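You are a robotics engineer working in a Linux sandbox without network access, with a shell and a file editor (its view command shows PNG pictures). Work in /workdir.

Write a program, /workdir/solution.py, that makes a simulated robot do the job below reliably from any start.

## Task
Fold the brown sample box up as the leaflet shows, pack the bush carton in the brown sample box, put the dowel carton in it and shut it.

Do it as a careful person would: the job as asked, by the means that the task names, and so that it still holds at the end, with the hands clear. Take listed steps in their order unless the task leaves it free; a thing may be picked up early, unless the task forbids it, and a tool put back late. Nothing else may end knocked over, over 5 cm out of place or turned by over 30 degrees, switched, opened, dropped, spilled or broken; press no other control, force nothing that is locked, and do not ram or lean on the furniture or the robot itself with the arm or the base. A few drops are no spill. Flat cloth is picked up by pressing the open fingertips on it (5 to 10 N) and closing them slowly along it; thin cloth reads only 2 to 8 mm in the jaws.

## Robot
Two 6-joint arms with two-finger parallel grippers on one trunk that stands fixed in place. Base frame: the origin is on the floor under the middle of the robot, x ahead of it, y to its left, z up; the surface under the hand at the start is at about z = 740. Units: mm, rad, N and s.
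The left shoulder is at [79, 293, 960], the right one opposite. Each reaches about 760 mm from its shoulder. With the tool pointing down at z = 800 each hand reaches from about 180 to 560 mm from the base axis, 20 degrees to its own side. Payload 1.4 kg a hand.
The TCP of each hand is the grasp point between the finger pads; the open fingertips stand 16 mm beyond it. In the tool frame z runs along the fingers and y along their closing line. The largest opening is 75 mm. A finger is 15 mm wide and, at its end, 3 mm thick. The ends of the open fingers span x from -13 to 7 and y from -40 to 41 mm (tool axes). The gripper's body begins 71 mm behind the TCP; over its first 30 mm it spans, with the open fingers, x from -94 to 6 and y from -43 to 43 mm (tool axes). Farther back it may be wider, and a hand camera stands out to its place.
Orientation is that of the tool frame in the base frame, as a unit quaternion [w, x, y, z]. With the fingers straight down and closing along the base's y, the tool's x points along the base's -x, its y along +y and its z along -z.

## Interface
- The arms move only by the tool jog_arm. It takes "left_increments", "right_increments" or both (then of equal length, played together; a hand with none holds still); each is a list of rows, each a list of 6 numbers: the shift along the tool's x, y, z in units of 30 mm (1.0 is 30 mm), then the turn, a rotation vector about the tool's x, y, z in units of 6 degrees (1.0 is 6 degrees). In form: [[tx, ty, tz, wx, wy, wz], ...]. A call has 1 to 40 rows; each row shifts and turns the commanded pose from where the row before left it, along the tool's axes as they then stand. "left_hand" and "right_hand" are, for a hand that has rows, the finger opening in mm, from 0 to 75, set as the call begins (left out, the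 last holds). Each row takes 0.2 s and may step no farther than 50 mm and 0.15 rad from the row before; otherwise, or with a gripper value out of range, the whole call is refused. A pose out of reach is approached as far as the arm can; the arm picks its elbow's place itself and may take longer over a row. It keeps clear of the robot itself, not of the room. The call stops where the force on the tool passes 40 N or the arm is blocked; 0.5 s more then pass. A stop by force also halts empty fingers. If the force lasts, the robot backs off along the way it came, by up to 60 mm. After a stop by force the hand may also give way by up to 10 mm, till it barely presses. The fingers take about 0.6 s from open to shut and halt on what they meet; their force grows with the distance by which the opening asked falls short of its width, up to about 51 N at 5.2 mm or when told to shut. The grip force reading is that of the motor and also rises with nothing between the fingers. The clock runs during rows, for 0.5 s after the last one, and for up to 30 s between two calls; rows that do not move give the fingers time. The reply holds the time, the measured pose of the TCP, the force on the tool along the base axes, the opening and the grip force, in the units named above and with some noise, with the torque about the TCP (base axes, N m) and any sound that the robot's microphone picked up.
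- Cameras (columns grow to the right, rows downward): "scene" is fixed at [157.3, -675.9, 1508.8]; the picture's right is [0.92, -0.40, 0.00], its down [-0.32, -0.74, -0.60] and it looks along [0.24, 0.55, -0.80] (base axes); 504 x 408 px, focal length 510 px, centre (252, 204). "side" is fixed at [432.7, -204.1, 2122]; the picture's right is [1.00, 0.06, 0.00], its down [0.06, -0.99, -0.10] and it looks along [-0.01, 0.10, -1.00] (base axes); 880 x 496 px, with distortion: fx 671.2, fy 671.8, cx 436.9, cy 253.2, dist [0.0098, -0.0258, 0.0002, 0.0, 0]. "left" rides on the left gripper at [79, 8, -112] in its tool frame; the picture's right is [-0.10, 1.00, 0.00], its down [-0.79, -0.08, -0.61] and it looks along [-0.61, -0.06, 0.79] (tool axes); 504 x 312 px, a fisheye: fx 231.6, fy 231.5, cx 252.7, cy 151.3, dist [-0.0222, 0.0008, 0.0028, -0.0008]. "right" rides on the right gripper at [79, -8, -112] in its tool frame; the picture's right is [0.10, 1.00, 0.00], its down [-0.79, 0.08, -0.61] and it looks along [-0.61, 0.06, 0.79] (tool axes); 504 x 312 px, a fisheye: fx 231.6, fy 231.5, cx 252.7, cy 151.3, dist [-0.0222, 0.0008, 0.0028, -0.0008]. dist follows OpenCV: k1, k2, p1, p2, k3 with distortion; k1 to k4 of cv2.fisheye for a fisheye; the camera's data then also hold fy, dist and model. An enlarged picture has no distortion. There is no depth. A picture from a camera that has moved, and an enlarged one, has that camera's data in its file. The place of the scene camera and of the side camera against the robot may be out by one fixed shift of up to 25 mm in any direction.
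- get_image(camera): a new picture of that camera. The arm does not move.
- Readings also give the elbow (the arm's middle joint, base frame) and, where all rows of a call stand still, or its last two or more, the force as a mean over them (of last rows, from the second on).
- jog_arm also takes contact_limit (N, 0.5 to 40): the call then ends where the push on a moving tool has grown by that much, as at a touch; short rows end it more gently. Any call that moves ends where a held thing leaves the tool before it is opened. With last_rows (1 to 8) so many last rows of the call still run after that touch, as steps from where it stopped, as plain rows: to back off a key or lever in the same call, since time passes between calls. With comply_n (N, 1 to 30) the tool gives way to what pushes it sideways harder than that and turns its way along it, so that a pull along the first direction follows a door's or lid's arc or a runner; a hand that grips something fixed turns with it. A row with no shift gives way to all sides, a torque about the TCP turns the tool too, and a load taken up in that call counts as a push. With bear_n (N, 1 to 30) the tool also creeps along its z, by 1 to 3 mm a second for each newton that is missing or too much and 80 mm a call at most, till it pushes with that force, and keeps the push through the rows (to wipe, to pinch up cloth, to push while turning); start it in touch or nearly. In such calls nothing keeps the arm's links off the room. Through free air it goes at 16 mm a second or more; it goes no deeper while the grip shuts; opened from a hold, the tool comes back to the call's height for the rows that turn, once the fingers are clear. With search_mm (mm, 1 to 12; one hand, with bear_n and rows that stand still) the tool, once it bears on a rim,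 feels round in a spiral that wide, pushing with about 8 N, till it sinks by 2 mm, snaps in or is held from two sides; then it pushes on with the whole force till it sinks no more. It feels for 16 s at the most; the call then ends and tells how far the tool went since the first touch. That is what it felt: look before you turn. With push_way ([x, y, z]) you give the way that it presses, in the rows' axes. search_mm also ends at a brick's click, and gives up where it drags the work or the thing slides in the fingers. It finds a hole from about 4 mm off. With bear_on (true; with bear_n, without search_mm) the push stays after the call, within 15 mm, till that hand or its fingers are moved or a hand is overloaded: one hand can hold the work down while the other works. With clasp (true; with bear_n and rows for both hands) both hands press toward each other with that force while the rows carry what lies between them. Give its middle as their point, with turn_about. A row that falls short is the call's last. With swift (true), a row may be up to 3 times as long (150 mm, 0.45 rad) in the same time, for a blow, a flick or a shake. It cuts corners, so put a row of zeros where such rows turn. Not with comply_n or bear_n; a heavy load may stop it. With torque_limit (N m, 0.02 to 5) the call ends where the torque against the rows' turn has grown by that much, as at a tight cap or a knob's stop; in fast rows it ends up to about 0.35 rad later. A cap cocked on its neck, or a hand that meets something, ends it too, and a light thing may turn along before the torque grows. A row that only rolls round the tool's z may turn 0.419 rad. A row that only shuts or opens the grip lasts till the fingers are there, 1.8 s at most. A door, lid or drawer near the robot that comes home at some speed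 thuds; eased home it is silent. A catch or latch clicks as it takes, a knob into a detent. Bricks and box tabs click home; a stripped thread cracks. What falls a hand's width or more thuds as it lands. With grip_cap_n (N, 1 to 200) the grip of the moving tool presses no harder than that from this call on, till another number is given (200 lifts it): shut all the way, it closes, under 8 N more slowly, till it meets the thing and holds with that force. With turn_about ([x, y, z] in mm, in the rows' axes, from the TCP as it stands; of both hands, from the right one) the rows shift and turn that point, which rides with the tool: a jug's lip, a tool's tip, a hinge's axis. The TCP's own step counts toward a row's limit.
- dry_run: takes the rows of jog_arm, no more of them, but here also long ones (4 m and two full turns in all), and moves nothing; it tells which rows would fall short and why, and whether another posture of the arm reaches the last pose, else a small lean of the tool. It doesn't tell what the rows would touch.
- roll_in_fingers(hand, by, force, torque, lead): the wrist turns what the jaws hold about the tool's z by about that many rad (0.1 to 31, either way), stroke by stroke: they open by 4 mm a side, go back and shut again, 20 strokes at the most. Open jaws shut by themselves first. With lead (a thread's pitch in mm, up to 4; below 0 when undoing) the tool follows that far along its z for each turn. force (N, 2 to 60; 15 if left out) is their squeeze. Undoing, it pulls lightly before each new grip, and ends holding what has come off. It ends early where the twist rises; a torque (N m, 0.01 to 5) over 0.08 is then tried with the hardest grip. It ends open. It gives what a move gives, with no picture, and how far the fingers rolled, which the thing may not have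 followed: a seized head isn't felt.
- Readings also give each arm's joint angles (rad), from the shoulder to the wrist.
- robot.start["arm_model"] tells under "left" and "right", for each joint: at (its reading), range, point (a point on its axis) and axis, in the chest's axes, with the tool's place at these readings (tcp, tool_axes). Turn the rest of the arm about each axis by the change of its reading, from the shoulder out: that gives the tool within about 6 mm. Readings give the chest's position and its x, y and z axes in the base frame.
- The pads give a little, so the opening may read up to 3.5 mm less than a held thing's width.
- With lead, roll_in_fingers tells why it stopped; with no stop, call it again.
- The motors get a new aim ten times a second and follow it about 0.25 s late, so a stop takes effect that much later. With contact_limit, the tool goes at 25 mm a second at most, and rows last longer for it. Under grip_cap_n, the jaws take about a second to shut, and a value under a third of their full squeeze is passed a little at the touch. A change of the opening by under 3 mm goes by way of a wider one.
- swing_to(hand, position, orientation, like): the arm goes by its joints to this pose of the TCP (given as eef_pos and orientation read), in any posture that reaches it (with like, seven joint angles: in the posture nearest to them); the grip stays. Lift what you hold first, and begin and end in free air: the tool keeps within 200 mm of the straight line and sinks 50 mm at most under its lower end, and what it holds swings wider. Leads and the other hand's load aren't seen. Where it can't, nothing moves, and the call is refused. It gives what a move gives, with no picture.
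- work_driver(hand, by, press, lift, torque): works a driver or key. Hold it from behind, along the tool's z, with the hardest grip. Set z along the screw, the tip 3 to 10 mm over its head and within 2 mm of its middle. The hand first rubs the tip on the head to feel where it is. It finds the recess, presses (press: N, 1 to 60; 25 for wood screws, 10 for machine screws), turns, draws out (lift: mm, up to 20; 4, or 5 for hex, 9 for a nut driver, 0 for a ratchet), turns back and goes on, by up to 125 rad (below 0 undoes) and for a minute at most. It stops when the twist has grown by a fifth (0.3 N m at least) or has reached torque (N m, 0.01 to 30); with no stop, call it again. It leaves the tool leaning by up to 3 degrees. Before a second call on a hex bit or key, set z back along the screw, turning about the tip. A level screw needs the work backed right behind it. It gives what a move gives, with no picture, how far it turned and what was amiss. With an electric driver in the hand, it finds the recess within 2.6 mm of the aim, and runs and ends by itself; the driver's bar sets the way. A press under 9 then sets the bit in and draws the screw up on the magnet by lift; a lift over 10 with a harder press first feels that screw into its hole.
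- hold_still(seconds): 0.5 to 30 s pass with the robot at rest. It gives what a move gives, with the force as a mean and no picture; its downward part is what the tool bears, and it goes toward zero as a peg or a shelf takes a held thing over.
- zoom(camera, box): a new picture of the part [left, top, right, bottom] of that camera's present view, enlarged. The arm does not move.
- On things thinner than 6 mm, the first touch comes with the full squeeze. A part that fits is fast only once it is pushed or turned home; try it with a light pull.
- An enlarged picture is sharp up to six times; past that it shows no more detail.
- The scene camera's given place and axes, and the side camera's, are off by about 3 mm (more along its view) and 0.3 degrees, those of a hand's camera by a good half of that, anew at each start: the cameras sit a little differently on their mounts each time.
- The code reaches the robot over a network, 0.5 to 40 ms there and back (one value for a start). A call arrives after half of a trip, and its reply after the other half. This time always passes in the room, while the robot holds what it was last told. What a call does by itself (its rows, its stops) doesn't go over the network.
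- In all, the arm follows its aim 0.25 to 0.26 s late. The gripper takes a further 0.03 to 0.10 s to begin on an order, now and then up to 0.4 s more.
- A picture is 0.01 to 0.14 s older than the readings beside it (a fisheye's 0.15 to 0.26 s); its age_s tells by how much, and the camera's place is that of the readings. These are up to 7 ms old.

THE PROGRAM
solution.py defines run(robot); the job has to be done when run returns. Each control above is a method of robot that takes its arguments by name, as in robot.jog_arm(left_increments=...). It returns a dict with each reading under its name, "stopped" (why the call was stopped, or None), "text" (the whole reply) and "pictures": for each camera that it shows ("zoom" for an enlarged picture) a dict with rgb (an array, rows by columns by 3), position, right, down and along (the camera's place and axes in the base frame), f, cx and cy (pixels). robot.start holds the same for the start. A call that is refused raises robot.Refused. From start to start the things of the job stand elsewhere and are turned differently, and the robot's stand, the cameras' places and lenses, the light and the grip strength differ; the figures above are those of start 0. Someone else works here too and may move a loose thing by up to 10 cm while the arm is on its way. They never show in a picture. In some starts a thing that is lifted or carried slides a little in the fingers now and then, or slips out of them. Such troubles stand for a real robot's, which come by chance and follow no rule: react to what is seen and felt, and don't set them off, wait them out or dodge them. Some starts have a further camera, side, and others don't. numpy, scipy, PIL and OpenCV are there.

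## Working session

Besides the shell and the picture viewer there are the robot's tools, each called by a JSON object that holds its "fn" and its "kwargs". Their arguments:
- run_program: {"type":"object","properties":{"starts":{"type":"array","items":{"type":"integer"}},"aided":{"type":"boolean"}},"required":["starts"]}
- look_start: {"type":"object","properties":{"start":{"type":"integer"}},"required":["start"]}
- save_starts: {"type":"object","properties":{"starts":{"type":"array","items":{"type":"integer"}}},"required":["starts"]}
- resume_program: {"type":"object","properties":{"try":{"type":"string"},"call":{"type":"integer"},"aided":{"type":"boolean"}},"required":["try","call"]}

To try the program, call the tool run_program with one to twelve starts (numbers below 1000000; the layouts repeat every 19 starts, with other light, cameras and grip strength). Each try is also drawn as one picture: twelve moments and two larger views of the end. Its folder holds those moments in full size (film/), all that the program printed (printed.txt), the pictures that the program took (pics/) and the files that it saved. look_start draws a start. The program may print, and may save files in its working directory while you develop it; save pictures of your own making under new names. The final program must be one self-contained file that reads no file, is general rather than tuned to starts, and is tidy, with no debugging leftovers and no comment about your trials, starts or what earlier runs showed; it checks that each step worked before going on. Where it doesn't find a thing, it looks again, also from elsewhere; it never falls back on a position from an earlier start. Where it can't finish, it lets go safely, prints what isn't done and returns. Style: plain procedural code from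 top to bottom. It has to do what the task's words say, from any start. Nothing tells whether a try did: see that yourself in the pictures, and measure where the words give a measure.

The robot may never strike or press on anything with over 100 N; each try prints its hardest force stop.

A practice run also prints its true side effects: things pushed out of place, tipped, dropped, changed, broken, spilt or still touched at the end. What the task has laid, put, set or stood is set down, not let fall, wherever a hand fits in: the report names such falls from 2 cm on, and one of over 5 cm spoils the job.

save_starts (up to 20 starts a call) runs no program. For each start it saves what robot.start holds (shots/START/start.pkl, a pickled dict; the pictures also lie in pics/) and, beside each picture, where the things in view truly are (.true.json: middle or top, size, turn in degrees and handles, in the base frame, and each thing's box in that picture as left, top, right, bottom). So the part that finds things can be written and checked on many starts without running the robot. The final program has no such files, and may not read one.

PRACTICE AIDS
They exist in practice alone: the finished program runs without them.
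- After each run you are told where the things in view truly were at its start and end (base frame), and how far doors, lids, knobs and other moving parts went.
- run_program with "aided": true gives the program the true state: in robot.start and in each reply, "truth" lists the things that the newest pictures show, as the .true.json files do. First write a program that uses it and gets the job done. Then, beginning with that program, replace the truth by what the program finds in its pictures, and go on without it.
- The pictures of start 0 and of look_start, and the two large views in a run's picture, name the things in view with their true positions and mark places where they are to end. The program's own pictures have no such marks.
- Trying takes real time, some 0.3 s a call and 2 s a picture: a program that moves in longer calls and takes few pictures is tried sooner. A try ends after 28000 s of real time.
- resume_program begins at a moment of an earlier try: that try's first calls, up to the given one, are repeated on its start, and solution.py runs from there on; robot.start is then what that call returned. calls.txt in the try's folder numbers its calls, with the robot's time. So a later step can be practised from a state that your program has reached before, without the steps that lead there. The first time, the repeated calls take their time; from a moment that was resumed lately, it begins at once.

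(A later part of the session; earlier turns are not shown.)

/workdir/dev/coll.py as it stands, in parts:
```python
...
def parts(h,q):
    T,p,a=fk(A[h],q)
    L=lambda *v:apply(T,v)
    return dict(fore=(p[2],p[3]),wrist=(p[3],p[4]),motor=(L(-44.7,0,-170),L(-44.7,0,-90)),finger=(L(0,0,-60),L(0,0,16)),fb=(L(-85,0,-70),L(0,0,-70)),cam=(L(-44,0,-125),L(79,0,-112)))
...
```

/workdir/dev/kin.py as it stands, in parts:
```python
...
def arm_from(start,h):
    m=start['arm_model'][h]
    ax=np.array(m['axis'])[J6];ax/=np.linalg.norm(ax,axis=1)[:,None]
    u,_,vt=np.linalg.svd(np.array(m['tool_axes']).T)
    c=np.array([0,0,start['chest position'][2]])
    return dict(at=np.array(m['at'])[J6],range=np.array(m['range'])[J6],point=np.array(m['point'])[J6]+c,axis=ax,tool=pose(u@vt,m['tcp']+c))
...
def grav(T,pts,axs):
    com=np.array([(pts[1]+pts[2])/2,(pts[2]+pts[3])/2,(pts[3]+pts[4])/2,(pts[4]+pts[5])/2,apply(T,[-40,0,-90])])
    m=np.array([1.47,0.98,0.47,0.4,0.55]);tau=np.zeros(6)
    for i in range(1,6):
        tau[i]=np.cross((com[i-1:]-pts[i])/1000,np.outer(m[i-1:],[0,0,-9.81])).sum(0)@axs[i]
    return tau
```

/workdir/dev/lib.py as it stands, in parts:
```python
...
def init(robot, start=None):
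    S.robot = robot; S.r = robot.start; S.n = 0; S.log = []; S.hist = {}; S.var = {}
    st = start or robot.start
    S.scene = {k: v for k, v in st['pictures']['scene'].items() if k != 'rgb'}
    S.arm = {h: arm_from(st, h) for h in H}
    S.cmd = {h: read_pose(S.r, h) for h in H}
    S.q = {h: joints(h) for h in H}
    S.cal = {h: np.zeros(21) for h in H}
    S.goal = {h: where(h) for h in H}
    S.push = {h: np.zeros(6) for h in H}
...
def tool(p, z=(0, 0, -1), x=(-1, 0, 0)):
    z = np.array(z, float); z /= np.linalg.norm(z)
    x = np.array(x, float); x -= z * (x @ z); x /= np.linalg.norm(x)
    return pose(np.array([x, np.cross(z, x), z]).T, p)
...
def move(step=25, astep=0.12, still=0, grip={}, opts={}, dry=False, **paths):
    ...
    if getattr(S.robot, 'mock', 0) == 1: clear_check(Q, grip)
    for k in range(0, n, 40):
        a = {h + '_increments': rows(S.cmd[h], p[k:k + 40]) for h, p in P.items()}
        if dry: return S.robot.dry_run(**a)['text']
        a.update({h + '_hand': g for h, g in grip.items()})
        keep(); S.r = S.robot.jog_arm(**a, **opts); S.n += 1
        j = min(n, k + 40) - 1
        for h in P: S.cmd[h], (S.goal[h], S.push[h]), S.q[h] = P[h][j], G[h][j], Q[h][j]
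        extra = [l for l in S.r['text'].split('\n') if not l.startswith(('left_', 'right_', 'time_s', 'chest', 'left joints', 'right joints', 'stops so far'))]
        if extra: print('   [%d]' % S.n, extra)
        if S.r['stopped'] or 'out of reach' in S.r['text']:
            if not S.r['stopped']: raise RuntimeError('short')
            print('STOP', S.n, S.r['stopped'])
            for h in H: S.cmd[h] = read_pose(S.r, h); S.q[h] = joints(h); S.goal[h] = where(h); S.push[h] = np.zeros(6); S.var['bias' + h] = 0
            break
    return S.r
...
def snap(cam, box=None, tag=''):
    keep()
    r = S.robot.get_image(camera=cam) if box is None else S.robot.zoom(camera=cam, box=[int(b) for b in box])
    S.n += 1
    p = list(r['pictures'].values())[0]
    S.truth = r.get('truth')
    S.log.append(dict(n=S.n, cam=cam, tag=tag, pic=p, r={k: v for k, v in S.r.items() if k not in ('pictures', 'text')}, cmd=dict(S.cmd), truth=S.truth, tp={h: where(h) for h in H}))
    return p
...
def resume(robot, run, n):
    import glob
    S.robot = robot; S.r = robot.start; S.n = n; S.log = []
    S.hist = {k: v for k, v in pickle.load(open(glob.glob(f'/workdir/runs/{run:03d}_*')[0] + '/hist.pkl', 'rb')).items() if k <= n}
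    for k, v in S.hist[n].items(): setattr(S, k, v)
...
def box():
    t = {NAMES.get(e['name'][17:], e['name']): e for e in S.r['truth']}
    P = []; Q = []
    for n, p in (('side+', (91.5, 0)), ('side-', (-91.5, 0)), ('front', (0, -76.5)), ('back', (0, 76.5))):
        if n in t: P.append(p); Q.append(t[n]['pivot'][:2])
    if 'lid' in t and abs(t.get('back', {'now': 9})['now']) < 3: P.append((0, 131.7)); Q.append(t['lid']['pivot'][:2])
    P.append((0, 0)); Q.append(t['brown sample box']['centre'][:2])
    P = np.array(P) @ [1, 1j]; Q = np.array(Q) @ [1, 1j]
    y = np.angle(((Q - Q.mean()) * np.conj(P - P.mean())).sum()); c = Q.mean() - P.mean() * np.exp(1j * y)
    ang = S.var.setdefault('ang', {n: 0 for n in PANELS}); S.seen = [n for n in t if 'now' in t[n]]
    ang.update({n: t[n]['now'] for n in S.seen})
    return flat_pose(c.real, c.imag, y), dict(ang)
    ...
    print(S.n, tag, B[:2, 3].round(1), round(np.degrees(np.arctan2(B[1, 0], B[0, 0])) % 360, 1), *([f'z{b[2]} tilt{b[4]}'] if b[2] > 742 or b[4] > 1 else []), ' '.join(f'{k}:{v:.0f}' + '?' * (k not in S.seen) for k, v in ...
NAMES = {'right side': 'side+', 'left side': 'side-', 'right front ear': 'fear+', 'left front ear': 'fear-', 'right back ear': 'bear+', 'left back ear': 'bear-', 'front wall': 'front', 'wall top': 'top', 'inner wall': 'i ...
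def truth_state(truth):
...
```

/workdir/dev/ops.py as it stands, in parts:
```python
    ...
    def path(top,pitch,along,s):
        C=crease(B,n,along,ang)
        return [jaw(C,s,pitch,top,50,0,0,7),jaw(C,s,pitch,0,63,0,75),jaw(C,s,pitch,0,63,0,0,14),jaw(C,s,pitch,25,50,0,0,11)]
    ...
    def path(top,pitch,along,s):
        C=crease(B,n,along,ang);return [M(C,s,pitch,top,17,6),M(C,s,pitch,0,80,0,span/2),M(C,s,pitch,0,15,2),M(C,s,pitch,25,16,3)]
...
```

```bash
cd /workdir/dev; mkdir -p parts; cat > parts/a_base.py <<'E'
"""Fold the brown sample box, pack the bush carton and the dowel carton in it, and shut it.

Lengths are in mm, forces in N, hinge and tool angles in degrees, joint angles in rad.
The box frame lies on the table under the middle of the base: +y toward the lid, +x toward the robot.
The steps are written for a lid that points to the robot's right. If it points to the left, readings
and orders are mirrored (S.side = -1), so that the hands swap their parts.
"""
import re
from itertools import accumulate
from types import SimpleNamespace

import cv2
import numpy as np
from scipy.optimize import least_squares
from scipy.spatial.transform import Rotation

S = SimpleNamespace()
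TABLE = 740
HANDS = ('left', 'right')
OTHER = {'left': 'right', 'right': 'left'}
JOINTS = [0, 1, 3, 4, 5, 6]
STIFFNESS = np.array([80, 80, 80, 10, 10, 10.0])
TIP = (0, 0, 16)
FULL_GRIP = 200

# Spread of an arm's errors: joint zeros, place of its foot, sag, place and turn of its camera.
ARM_SPREAD = np.r_[[.015] * 3, [.045] * 3, [15] * 3, .0003, .001, .001, [.005] * 3, [1.5] * 3, [.003] * 3]

CARTONS = {'bush': (85, 48, 17), 'dowel': (75, 46, 17)}
SIDE = np.array([(91.5, -73.8), (146.8, -73.8), (146.8, 73.8), (91.5, 73.8)])
EAR = np.array([(94.6, 73.3), (144.8, 73.3), (144.8, 112.5), (135, 133.2), (94.6, 133.2)])
WING = np.array([(87, 138.2), (93.5, 139.8), (100.5, 143.3), (109, 150), (117, 158.3), (126, 172.5),
                 (134.2, 189.5), (134.2, 249.6), (87, 268.3)])


def whole(half):
    """The outline whose half at +x is given."""
    return np.r_[half, np.array(half)[::-1] * (-1, 1)]


# The blank. name: (panel it hangs on, point on the crease, direction of the crease, outline)
PANELS = {
    'base': (None, (0, 0), (1, 0), whole([(91.5, -76.5), (91.5, 76.5)])),
    'near side': ('base', (91.5, 0), (0, -1), SIDE),
    'far side': ('base', (-91.5, 0), (0, 1), SIDE[::-1] * (-1, 1)),
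    'near front ear': ('near side', (0, -73.3), (-1, 0), EAR[::-1] * (1, -1)),
    'far front ear': ('far side', (0, -73.3), (-1, 0), -EAR),
    'near back ear': ('near side', (0, 73.3), (1, 0), EAR),
    'far back ear': ('far side', (0, 73.3), (1, 0), EAR[::-1] * (-1, 1)),
    'front': ('base', (0, -76.5), (-1, 0), whole([(92.8, -132.2), (92.8, -76.5)])),
    'top': ('front', (0, -131.5), (-1, 0), whole([(88.7, -138.4), (88.7, -131.5)])),
    'inner': ('top', (0, -138.4), (-1, 0), whole([(33, -192.1), (34.7, -195), (65.8, -195), (67.5, -192.1),
                                                  (86, -192.1), (88.6, -138.4)])),
    'back': ('base', (0, 76.5), (1, 0), whole([(91.5, 76.5), (91.5, 132.2)])),
    'lid': ('back', (0, 131.7), (1, 0), whole([(87.7, 131.7), (87.7, 275)])),
    'near wing': ('lid', (87, 0), (0, -1), WING),
    'far wing': ('lid', (-87, 0), (0, 1), WING[::-1] * (-1, 1)),
    'flap': ('lid', (0, 274.8), (1, 0), whole([(82.3, 274.8), (70.3, 321.5)])),
}


# ---------------------------------------------------------------- geometry

def pose(R=np.eye(3), p=(0, 0, 0)):
    T = np.eye(4)
    T[:3, :3], T[:3, 3] = R, p
    return T


def rot(vector):
    return cv2.Rodrigues(np.asarray(vector, float))[0]


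def spin(x=0, y=0, z=0):
    return rot(np.radians([x, y, z]))


def rotvec(R):
    v = np.array([R[2, 1] - R[1, 2], R[0, 2] - R[2, 0], R[1, 0] - R[0, 1]]) / 2
    sine = np.linalg.norm(v)
    return v * np.arctan2(sine, (R[0, 0] + R[1, 1] + R[2, 2] - 1) / 2) / max(sine, 1e-12)


def inv(T):
    return pose(T[:3, :3].T, -T[:3, :3].T @ T[:3, 3])


def apply(T, points):
    return np.asarray(points, float) @ T[:3, :3].T + T[:3, 3]


def difference(A, B):
    """Shift and turn from pose A to pose B, in the axes of A."""
    D = inv(A) @ B
    return np.r_[D[:3, 3], rotvec(D[:3, :3])]


def between(A, B, t):
    d = difference(A, B) * t
    return A @ pose(rot(d[3:]), d[:3])


def raised(T, height):
    return pose(p=(0, 0, height)) @ T


def on_table(x, y, yaw):
    return pose(spin(z=yaw), (x, y, TABLE))


def place_of(T):
    return np.array([T[0, 3], T[1, 3], np.degrees(np.arctan2(T[1, 0], T[0, 0])) % 360])


def hinge(axis, point, degrees):
    R = rot(np.radians(degrees) * np.asarray(axis))
    return pose(R, point - R @ point)


def panel_frames(angles):
    frames = {None: np.eye(4)}
    for name, (parent, point, axis, _) in PANELS.items():
        frames[name] = frames[parent]
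        if angles.get(name):
            frames[name] = frames[parent] @ hinge((*axis, 0), (*point, 1.5), angles[name])
    return frames


def facing(azimuth, pitch=0, roll=0):
    """Fingers down and the camera toward this azimuth; with pitch > 0 the fingertips lead that way."""
    return spin(z=azimuth) @ spin(y=-pitch) @ spin(x=roll) @ np.diag([1, -1, -1])


def at(R, point, tip=TIP):
    """The tool pose that brings this point of the tool to that place."""
    return pose(R, point - R @ tip)


def push(T, force=(0, 0, 0), tip=TIP):
    """A waypoint: a tool pose, and the force (base axes) to exert at a point of the tool."""
    return T, np.r_[force, np.cross(T[:3, :3] @ tip, force) / 1000]


# ---------------------------------------------------------------- the arms

def real(hand):
    return hand if S.side > 0 else OTHER[hand]


def mirrored(T):
    M = np.diag([1, S.side, 1, 1])
    return M @ T @ M


def reading(hand, name):
    return S.reply[f'{real(hand)}_{name}']


def read_pose(hand):
    R = Rotation.from_quat(np.roll(reading(hand, 'orientation'), -1)).as_matrix()
    return mirrored(pose(R, reading(hand, 'eef_pos')))


def load_arms(side):
    S.side = side
    S.arm, S.error, S.command, S.goal, S.joints, S.bias = {}, {}, {}, {}, {}, {}
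    for hand in HANDS:
        model = S.start['arm_model'][real(hand)]
        chest = np.array(S.start['chest position'])
        points = (np.array(model['point'])[JOINTS] + chest) * (1, side, 1)
        axes = np.array(model['axis'])[JOINTS] * (side, 1, side)
        axes /= np.linalg.norm(axes, axis=1, keepdims=True)
        twists = np.zeros((6, 4, 4))
        twists[:, :3, :3] = np.cross(np.eye(3), axes[:, None])
        twists[:, :3, 3] = np.cross(points, axes)
        u, _, vt = np.linalg.svd(np.array(model['tool_axes']).T)
        low, high = np.array(model['range'])[JOINTS].T
        S.arm[hand] = SimpleNamespace(at=np.array(model['at'])[JOINTS], low=low, high=high, points=points,
                                      axes=axes, twists=twists, tool=mirrored(pose(u @ vt, model['tcp'] + chest)))
        S.error[hand] = np.zeros(21)
        restart(hand)


def forward(hand, q):
    """Tool pose, points on the joint axes, and the axes, by the robot's own model."""
    arm = S.arm[hand]
    d = (q - arm.at)[:, None, None]
    steps = np.eye(4) + np.sin(d) * arm.twists + (1 - np.cos(d)) * (arm.twists @ arm.twists)
    F = np.array(list(accumulate(steps, np.matmul)))
    R = F[:, :3, :3]
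    return F[-1] @ arm.tool, (R @ arm.points[..., None])[..., 0] + F[:, :3, 3], (R @ arm.axes[..., None])[..., 0]


def jacobian(T, points, axes):
    return np.c_[np.cross(axes, T[:3, 3] - points), axes].T


def inverse(hand, goal, q):
    arm = S.arm[hand]
    weight = np.array([1, 1, 1, 200, 200, 200])
    for _ in range(40):
        T, points, axes = forward(hand, q)
        miss = weight * np.r_[goal[:3, 3] - T[:3, 3], rotvec(goal[:3, :3] @ T[:3, :3].T)]
        if np.linalg.norm(miss) < 0.05:
            break
        J = weight[:, None] * jacobian(T, points, axes)
        d = np.linalg.solve(J.T @ J + 25 * np.eye(6), J.T @ miss)
        q = q + d * min(1, 0.5 / abs(d).max())
        q = np.r_[np.clip(q, arm.low, arm.high)[:5], (q[5] + np.pi) % (2 * np.pi) - np.pi]
    return q, np.linalg.norm(miss)


def gravity(hand, q):
    """The torque that the arm's own weight puts on each joint."""
    T, points, axes = forward(hand, q)
    centres = np.r_[(points[1:5] + points[2:]) / 2, [apply(T, (-40, 0, -90))]]
    weights = np.triu(np.ones((6, 5)), -1) * (1.47, 0.98, 0.47, 0.4, 0.55) * 9.81
    lever = weights @ centres - weights.sum(1, keepdims=True) * points
    return (lever[:, 0] * axes[:, 1] - lever[:, 1] * axes[:, 0]) / 1000


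def true_pose(hand, q, error=None):
    """Where the tool really is at these joint readings."""
    e = S.error[hand] if error is None else error
    return pose(p=e[6:9]) @ forward(hand, q + e[:6] + e[9:15] * gravity(hand, q))[0]


def solve(hand, goal, q):
    """Joint readings at which the tool really is at the goal, and by how much it falls short."""
    e, arm = S.error[hand], S.arm[hand]
    q, miss = inverse(hand, pose(p=-e[6:9]) @ goal, q + e[:6])
    q = q - e[:6] - e[9:15] * gravity(hand, q - e[:6])
    return q, miss + 200 * abs(q - np.clip(q, arm.low, arm.high)).sum()


def read_joints(hand):
    return inverse(hand, read_pose(hand), np.array(reading(hand, 'joint angles'))[JOINTS])[0]


def where(hand):
    return true_pose(hand, read_joints(hand))


def restart(hand):
    """Go on from the measured pose, as the robot does after a stop."""
    S.command[hand], S.joints[hand] = read_pose(hand), read_joints(hand)
    S.goal[hand], S.bias[hand] = push(where(hand)), np.zeros(6)


def give(hand, q, wrench):
    """How far beyond q the soft joints must be sent so that the tool exerts this wrench."""
    return jacobian(*forward(hand, q)).T @ (wrench / (1000, 1000, 1000, 1, 1, 1)) / STIFFNESS


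def trim(hand, share=1.0):
    """Add what the joints still lack to the orders that follow."""
    S.bias[hand] = S.bias[hand] + share * (S.joints[hand] - read_joints(hand))


def pieces(A, B, step, turn):
    d = difference(A, B)
    return int(np.ceil(max(1, np.linalg.norm(d[:3]) / step, np.degrees(np.linalg.norm(d[3:])) / turn)))


def waypoints(path):
    return [w if isinstance(w, tuple) else push(w) for w in (path if isinstance(path, list) else [path])]


def refined(hand, path, step, turn):
    (A, a), rows = S.goal[hand], []
    for B, b in waypoints(path):
        n = max(pieces(A, B, step, turn), int(np.ceil(np.linalg.norm((b - a)[:3]) / 2)))
        rows += [(between(A, B, t), a + (b - a) * t) for t in np.arange(1, n + 1) / n]
        A, a = B, b
    return rows


def plan_rows(ways):
    """For each row: its waypoint's number, and each hand's increments, command and joints."""
    rows, command, joints = [], dict(S.command), dict(S.joints)
    for k, goals in enumerate(zip(*ways.values())):
        aims = {}
        for hand, (T, wrench) in zip(ways, goals):
            joints[hand], miss = solve(hand, T, joints[hand])
            if miss > 1:
                raise RuntimeError(f'the {real(hand)} hand cannot reach its goal')
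            q = joints[hand] + give(hand, joints[hand], wrench) + S.bias[hand]
            aims[hand] = forward(hand, np.clip(q, S.arm[hand].low + 0.01, S.arm[hand].high - 0.01))[0]
        for left in range(max(pieces(command[hand], aims[hand], 48, 8.4) for hand in ways), 0, -1):
            row = {}
            for hand in ways:
                T = between(command[hand], aims[hand], 1 / left)
                d = difference(mirrored(command[hand]), mirrored(T))
                row[hand] = (np.r_[d[:3] / 30, np.degrees(d[3:]) / 6].tolist(), T, joints[hand])
                command[hand] = T
            rows.append((k, row))
    return rows


def play(ways, options):
    """Send the rows. Where the robot stops, return the waypoint's number and the reason."""
    rows = plan_rows(ways)
    for first in range(0, len(rows), 40):
        part = rows[first:first + 40]
        orders = {f'{real(hand)}_increments': [row[hand][0] for _, row in part] for hand in ways}
        S.reply = S.robot.jog_arm(**orders, **options)
        k, row = part[-1]
        for hand in ways:
            (_, S.command[hand], S.joints[hand]), S.goal[hand] = row[hand], ways[hand][k]
        if S.reply['stopped']:
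            number = re.search(r'row (\d+)', S.reply['stopped'])
            return part[min(int(number[1]), len(part)) - 1 if number else -1][0], S.reply['stopped']
        if 'out of reach' in S.reply['text']:
            return k, 'a row fell short'
    return None


def move(paths, grip=None, cap=None, step=25, turn=7, still=0):
    """Move each hand through its waypoints; the fingers begin to move as the call begins."""
    ways = {hand: refined(hand, path, step, turn) for hand, path in paths.items()}
    options = {f'{real(hand)}_hand': float(np.clip(w, 0, 75)) for hand, w in (grip or {}).items()}
    if cap:
        options['grip_cap_n'] = cap
    for _ in range(4):
        n = max(map(len, ways.values())) + still
        ways = {hand: way + way[-1:] * (n - len(way)) for hand, way in ways.items()}
        stop = play(ways, options)
        if not stop:
            return
        ways = {hand: ways[hand][stop[0]:] if hand in ways else [S.goal[hand]] for hand in HANDS}
        bias, still = dict(S.bias), 0
        for hand in HANDS:
            restart(hand)
        if 'left the tool' not in stop[1]:
            break
        S.bias = bias
    raise RuntimeError(stop[1])


def wait(seconds):
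    S.reply = S.robot.hold_still(seconds=seconds)


def travel(goals, grip=None, still=0):
    """Through free air by the joints, never under the straight line's height, with the grip cap lifted."""
    paths = {}
    for hand, goal in goals.items():
        q0, z0 = S.joints[hand], S.goal[hand][0][2, 3]
        q1 = solve(hand, goal, solve(hand, goal, q0)[0])[0]
        n = int(np.ceil(abs(q1 - q0).max() / 0.12))
        poses = [(true_pose(hand, q0 + (q1 - q0) * k / n), z0 + (goal[2, 3] - z0) * k / n) for k in range(1, n)]
        paths[hand] = [raised(T, max(0, z - T[2, 3])) for T, z in poses] + [goal]
    move(paths, grip, FULL_GRIP if grip else None, step=45, turn=8.2, still=still)


def homeward(hand, point):
    """The azimuth from this point to the hand's shoulder."""
    d = S.arm[hand].points[0] - point
    return np.degrees(np.arctan2(d[1], d[0]))


def span(hand, point):
    return np.linalg.norm((S.arm[hand].points[0] - point)[:2])


def leaning(hand, point, lean, twist=0):
    """Fingertips on this point, the hand leaning toward its shoulder."""
    return at(facing(homeward(hand, point), -lean) @ spin(z=-twist), point)
E
cat > wrap.py <<'E'
"""development wrapper: logs calls, pictures and state; not part of the final program"""
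import sys,glob,copy,pickle,time,types,traceback,os
import numpy as np
np.set_printoptions(suppress=True,linewidth=220)
def build():
    src='\n\n'.join(open(f).read().rstrip('\n')+'\n' for f in sorted(glob.glob('/workdir/dev/parts/*.py')))
    return src
def load(src=None,path='<sol>'):
    m=types.ModuleType('sol');exec(compile(src or build(),path,'exec'),m.__dict__);return m
NAMES={'right side':'near side','left side':'far side','right front ear':'near front ear','left front ear':'far front ear','right back ear':'near back ear','left back ear':'far back ear','front wall':'front','wall top':'top','inner wall':'inner','back wall':'back','lid':'lid','right lid wing':'near wing','left lid wing':'far wing','lid flap':'flap'}
def truth(t,side=1):
    """(place, angles, cartons, tilt) in the virtual world"""
    if not t: return None,{},{},0
    d={e['name']:e for e in t};ang={};P=[];Q=[]
    for k,n in NAMES.items():
        e=d.get('brown sample box '+k)
        if e is None: continue
        if side<0: n=n.replace('near','@').replace('far','near').replace('@','far')
        ang[n]=e['now']
        p={'near side':(91.5,0),'far side':(-91.5,0),'front':(0,-76.5),'back':(0,76.5)}.get(n)
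        if p: P.append(p);Q.append(np.array(e['pivot'][:2])*(1,side))
    b=d.get('brown sample box');place=None
    if b: P.append((0,0));Q.append(np.array(b['centre'][:2])*(1,side))
    if len(P)>1:
        P=np.array(P)@[1,1j];Q=np.array(Q)@[1,1j]
        y=np.angle(((Q-Q.mean())*np.conj(P-P.mean())).sum());c=Q.mean()-P.mean()*np.exp(1j*y)
        place=np.array([c.real,c.imag,np.degrees(y)%360])
    cart={n:np.array([e['centre'][0],side*e['centre'][1],side*e['yaw'],e['centre'][2],e.get('tilt',0)]) for n in ('bush','dowel') for e in [d.get(n+' carton')] if e}
    return place,ang,cart,(b or {}).get('tilt',0)
class Proxy:
    def __init__(s,robot,sol,n=0):
        s.r=robot;s.sol=sol;s.n=n;s.start=robot.start;s.Refused=robot.Refused;s.hist={};s.log=[];s.pics=[];s.marks={};s.truth=robot.start.get('truth');s.t=robot.start.get('time_s',0);s.tag=''
    def state(s): return {k:(v if k in('start','arm') else copy.deepcopy(v)) for k,v in vars(s.sol.S).items() if k not in('robot','reply')}
    def __getattr__(s,name):
        def call(**a):
            S=s.sol.S;s.hist[s.n]=s.state()
            r=getattr(s.r,name)(**a);s.n+=1;s.t=r.get('time_s',s.t);s.truth=r.get('truth',s.truth)
            st=[f.name for f in traceback.extract_stack()[:-1] if f.filename.endswith('sol.py')]
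            e=dict(n=s.n,name=name,args={k:(v if not k.endswith('ments') else len(v)) for k,v in a.items()},r={k:v for k,v in r.items() if k!='pictures'},stack=st,tag=s.tag)
            s.log.append(e)
            for k,p in r.get('pictures',{}).items(): s.pics.append(dict(n=s.n,cam=a.get('camera'),pic=p,stack=st))
            extra=[l for l in r['text'].split('\n') if l and not l.startswith(('left_','right_','time_s','chest','left joints','right joints','stops so far','truth'))]
            if extra and name!='get_image' and name!='zoom': print(f'  [{s.n}] {st[-4:-2]}',' | '.join(extra)[:170])
            return r
        return call
    def save(s):
        s.hist[s.n]=s.state()
        pickle.dump(dict(hist=s.hist,log=s.log,pics=s.pics,marks=s.marks),open('dev.pkl','wb'))
def folder(run): return glob.glob(f'/workdir/runs/{run:03d}_*')[0]
def data(run): return pickle.load(open(folder(run)+'/dev.pkl','rb'))
def setup(robot):
    src=build();path=os.path.abspath('sol.py');open(path,'w').write(src);sol=load(src,path)
    return sol,Proxy(robot,sol)
E
cat > ../solution.py <<'E'
import sys; sys.path.insert(0,'/workdir/dev')
import wrap,time,numpy as np
def run(robot):
    m,P=wrap.setup(robot);S=m.S;t0=time.time()
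    try:
        S.robot=P;S.reply=robot.start;S.start={k:robot.start[k] for k in('arm_model','chest position')}
        m.load_arms(1)
        for x,y,z,az,pitch,roll in ((290,200,990,0,0,0),(290,200,990,0,-30,0),(350,170,900,45,-10,20),(310,230,880,-45,-15,-10),(380,150,850,0,5,-25)):
            m.travel({h:m.pose(m.facing(180-s*az,pitch,s*roll),(x,s*y,z)) for h,s in zip(m.HANDS,(1,-1))},still=1)
            print([m.difference(S.goal[h][0],m.where(h))[:3].round(1).tolist() for h in m.HANDS])
            for h in m.HANDS: P.get_image(camera=h)
        print('wall',time.strftime('%X',time.gmtime(t0)),round(time.time()-t0),'sim',P.t)
    finally: P.save()
E
cat > mock2.py <<'E'
import sys,os,runpy,numpy as np
sys.path.insert(0,'/workdir/dev')
import wrap,sheet
from scipy.spatial.transform import Rotation as Rot
H=('left','right')
class Mock:
    Refused=KeyError;mock=1
    def __init__(s,i=0):
        s.k=wrap.load();s.st=st=sheet.load(i);k=s.k;k.S.reply=st;k.S.start=st;k.load_arms(1)
        s.T=dict(k.S.command);s.q=dict(k.S.joints);s.w={h:75 for h in H};s.t=0;s.start={**st,**s.read()};s.start['pictures']=st['pictures']
    def read(s):
        r={'stopped':None,'text':'time_s','pictures':{},'time_s':round(s.t,1)}
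        for h in H:
            x,y,z,w=Rot.from_matrix(s.T[h][:3,:3]).as_quat();s.q[h]=s.k.inverse(h,s.T[h],s.q[h])[0]
            r.update({h+'_eef_pos':s.T[h][:3,3],h+'_orientation':[w,x,y,z],h+'_width':s.w[h],h+'_gripper_force':0,h+'_joint angles':np.insert(s.q[h],2,0),h+'_force':[0,0,0]})
        return r
    def jog_arm(s,**k):
        n=0
        for h in H:
            rows=k.get(h+'_increments',[]);assert len(rows)<=40;n=max(n,len(rows))
            for v in rows:
                v=np.array(v)
                if np.linalg.norm(v[:3])*30>50 or np.linalg.norm(v[3:])*np.radians(6)>.15: print('  ROW TOO LONG',v.round(2))
                s.T[h]=s.T[h]@s.k.pose(s.k.rot(np.radians(v[3:]*6)),v[:3]*30);s.q[h]=s.k.inverse(h,s.T[h],s.q[h])[0]
            s.w[h]=k.get(h+'_hand',s.w[h])
        s.t+=.5+.2*n
        return s.read()
    def hold_still(s,seconds): s.t+=seconds;return s.read()
    def get_image(s,camera): return {**s.read(),'pictures':{camera:s.st['pictures'][camera]}}
if __name__=='__main__':
    os.chdir('/tmp');runpy.run_path('/workdir/solution.py')['run'](Mock(int(sys.argv[1]) if len(sys.argv)>1 else 0));print('mock done')
E
python3 mock2.py; python3 - <<'E'
import wrap,sheet,numpy as np,kin,time
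m=wrap.load();st=sheet.load(0);m.S.reply=st;m.S.start=st;m.load_arms(1)
A=kin.arm_from(st,'left');q=m.S.joints['left']+.2
print(kin.grav(*kin.fk(A,q)).round(3),m.gravity('left',q).round(3),abs(kin.fk(A,q)[0]-m.forward('left',q)[0]).max())
t=time.time()
for i in range(100): m.solve('left',m.true_pose('left',q+.05),q)
print((time.time()-t)*10,'ms')
E
```

```text
[[0.0, 0.0, 0.0], [0.0, -0.0, 0.0]]
[[-0.0, 0.0, -0.0], [-0.0, -0.0, -0.0]]
[[0.0, -0.0, -0.0], [0.0, 0.0, -0.0]]
[[-0.0, 0.0, 0.0], [-0.0, -0.0, 0.0]]
[[0.0, 0.0, 0.0], [0.0, -0.0, 0.0]]
wall 04:28:10 0 sim 10.9
mock done
[ 0.     7.996  3.606 -0.631 -0.066  0.009] [ 0.     7.996  3.606 -0.631 -0.066  0.009] 0.10000000000013642
0.3951907157897949 ms
```

```bash
cd /workdir; sed -i 's/(380,150,850,0,5,-25)/(380,210,850,0,0,-18)/' solution.py
```

```text
(no output)
```

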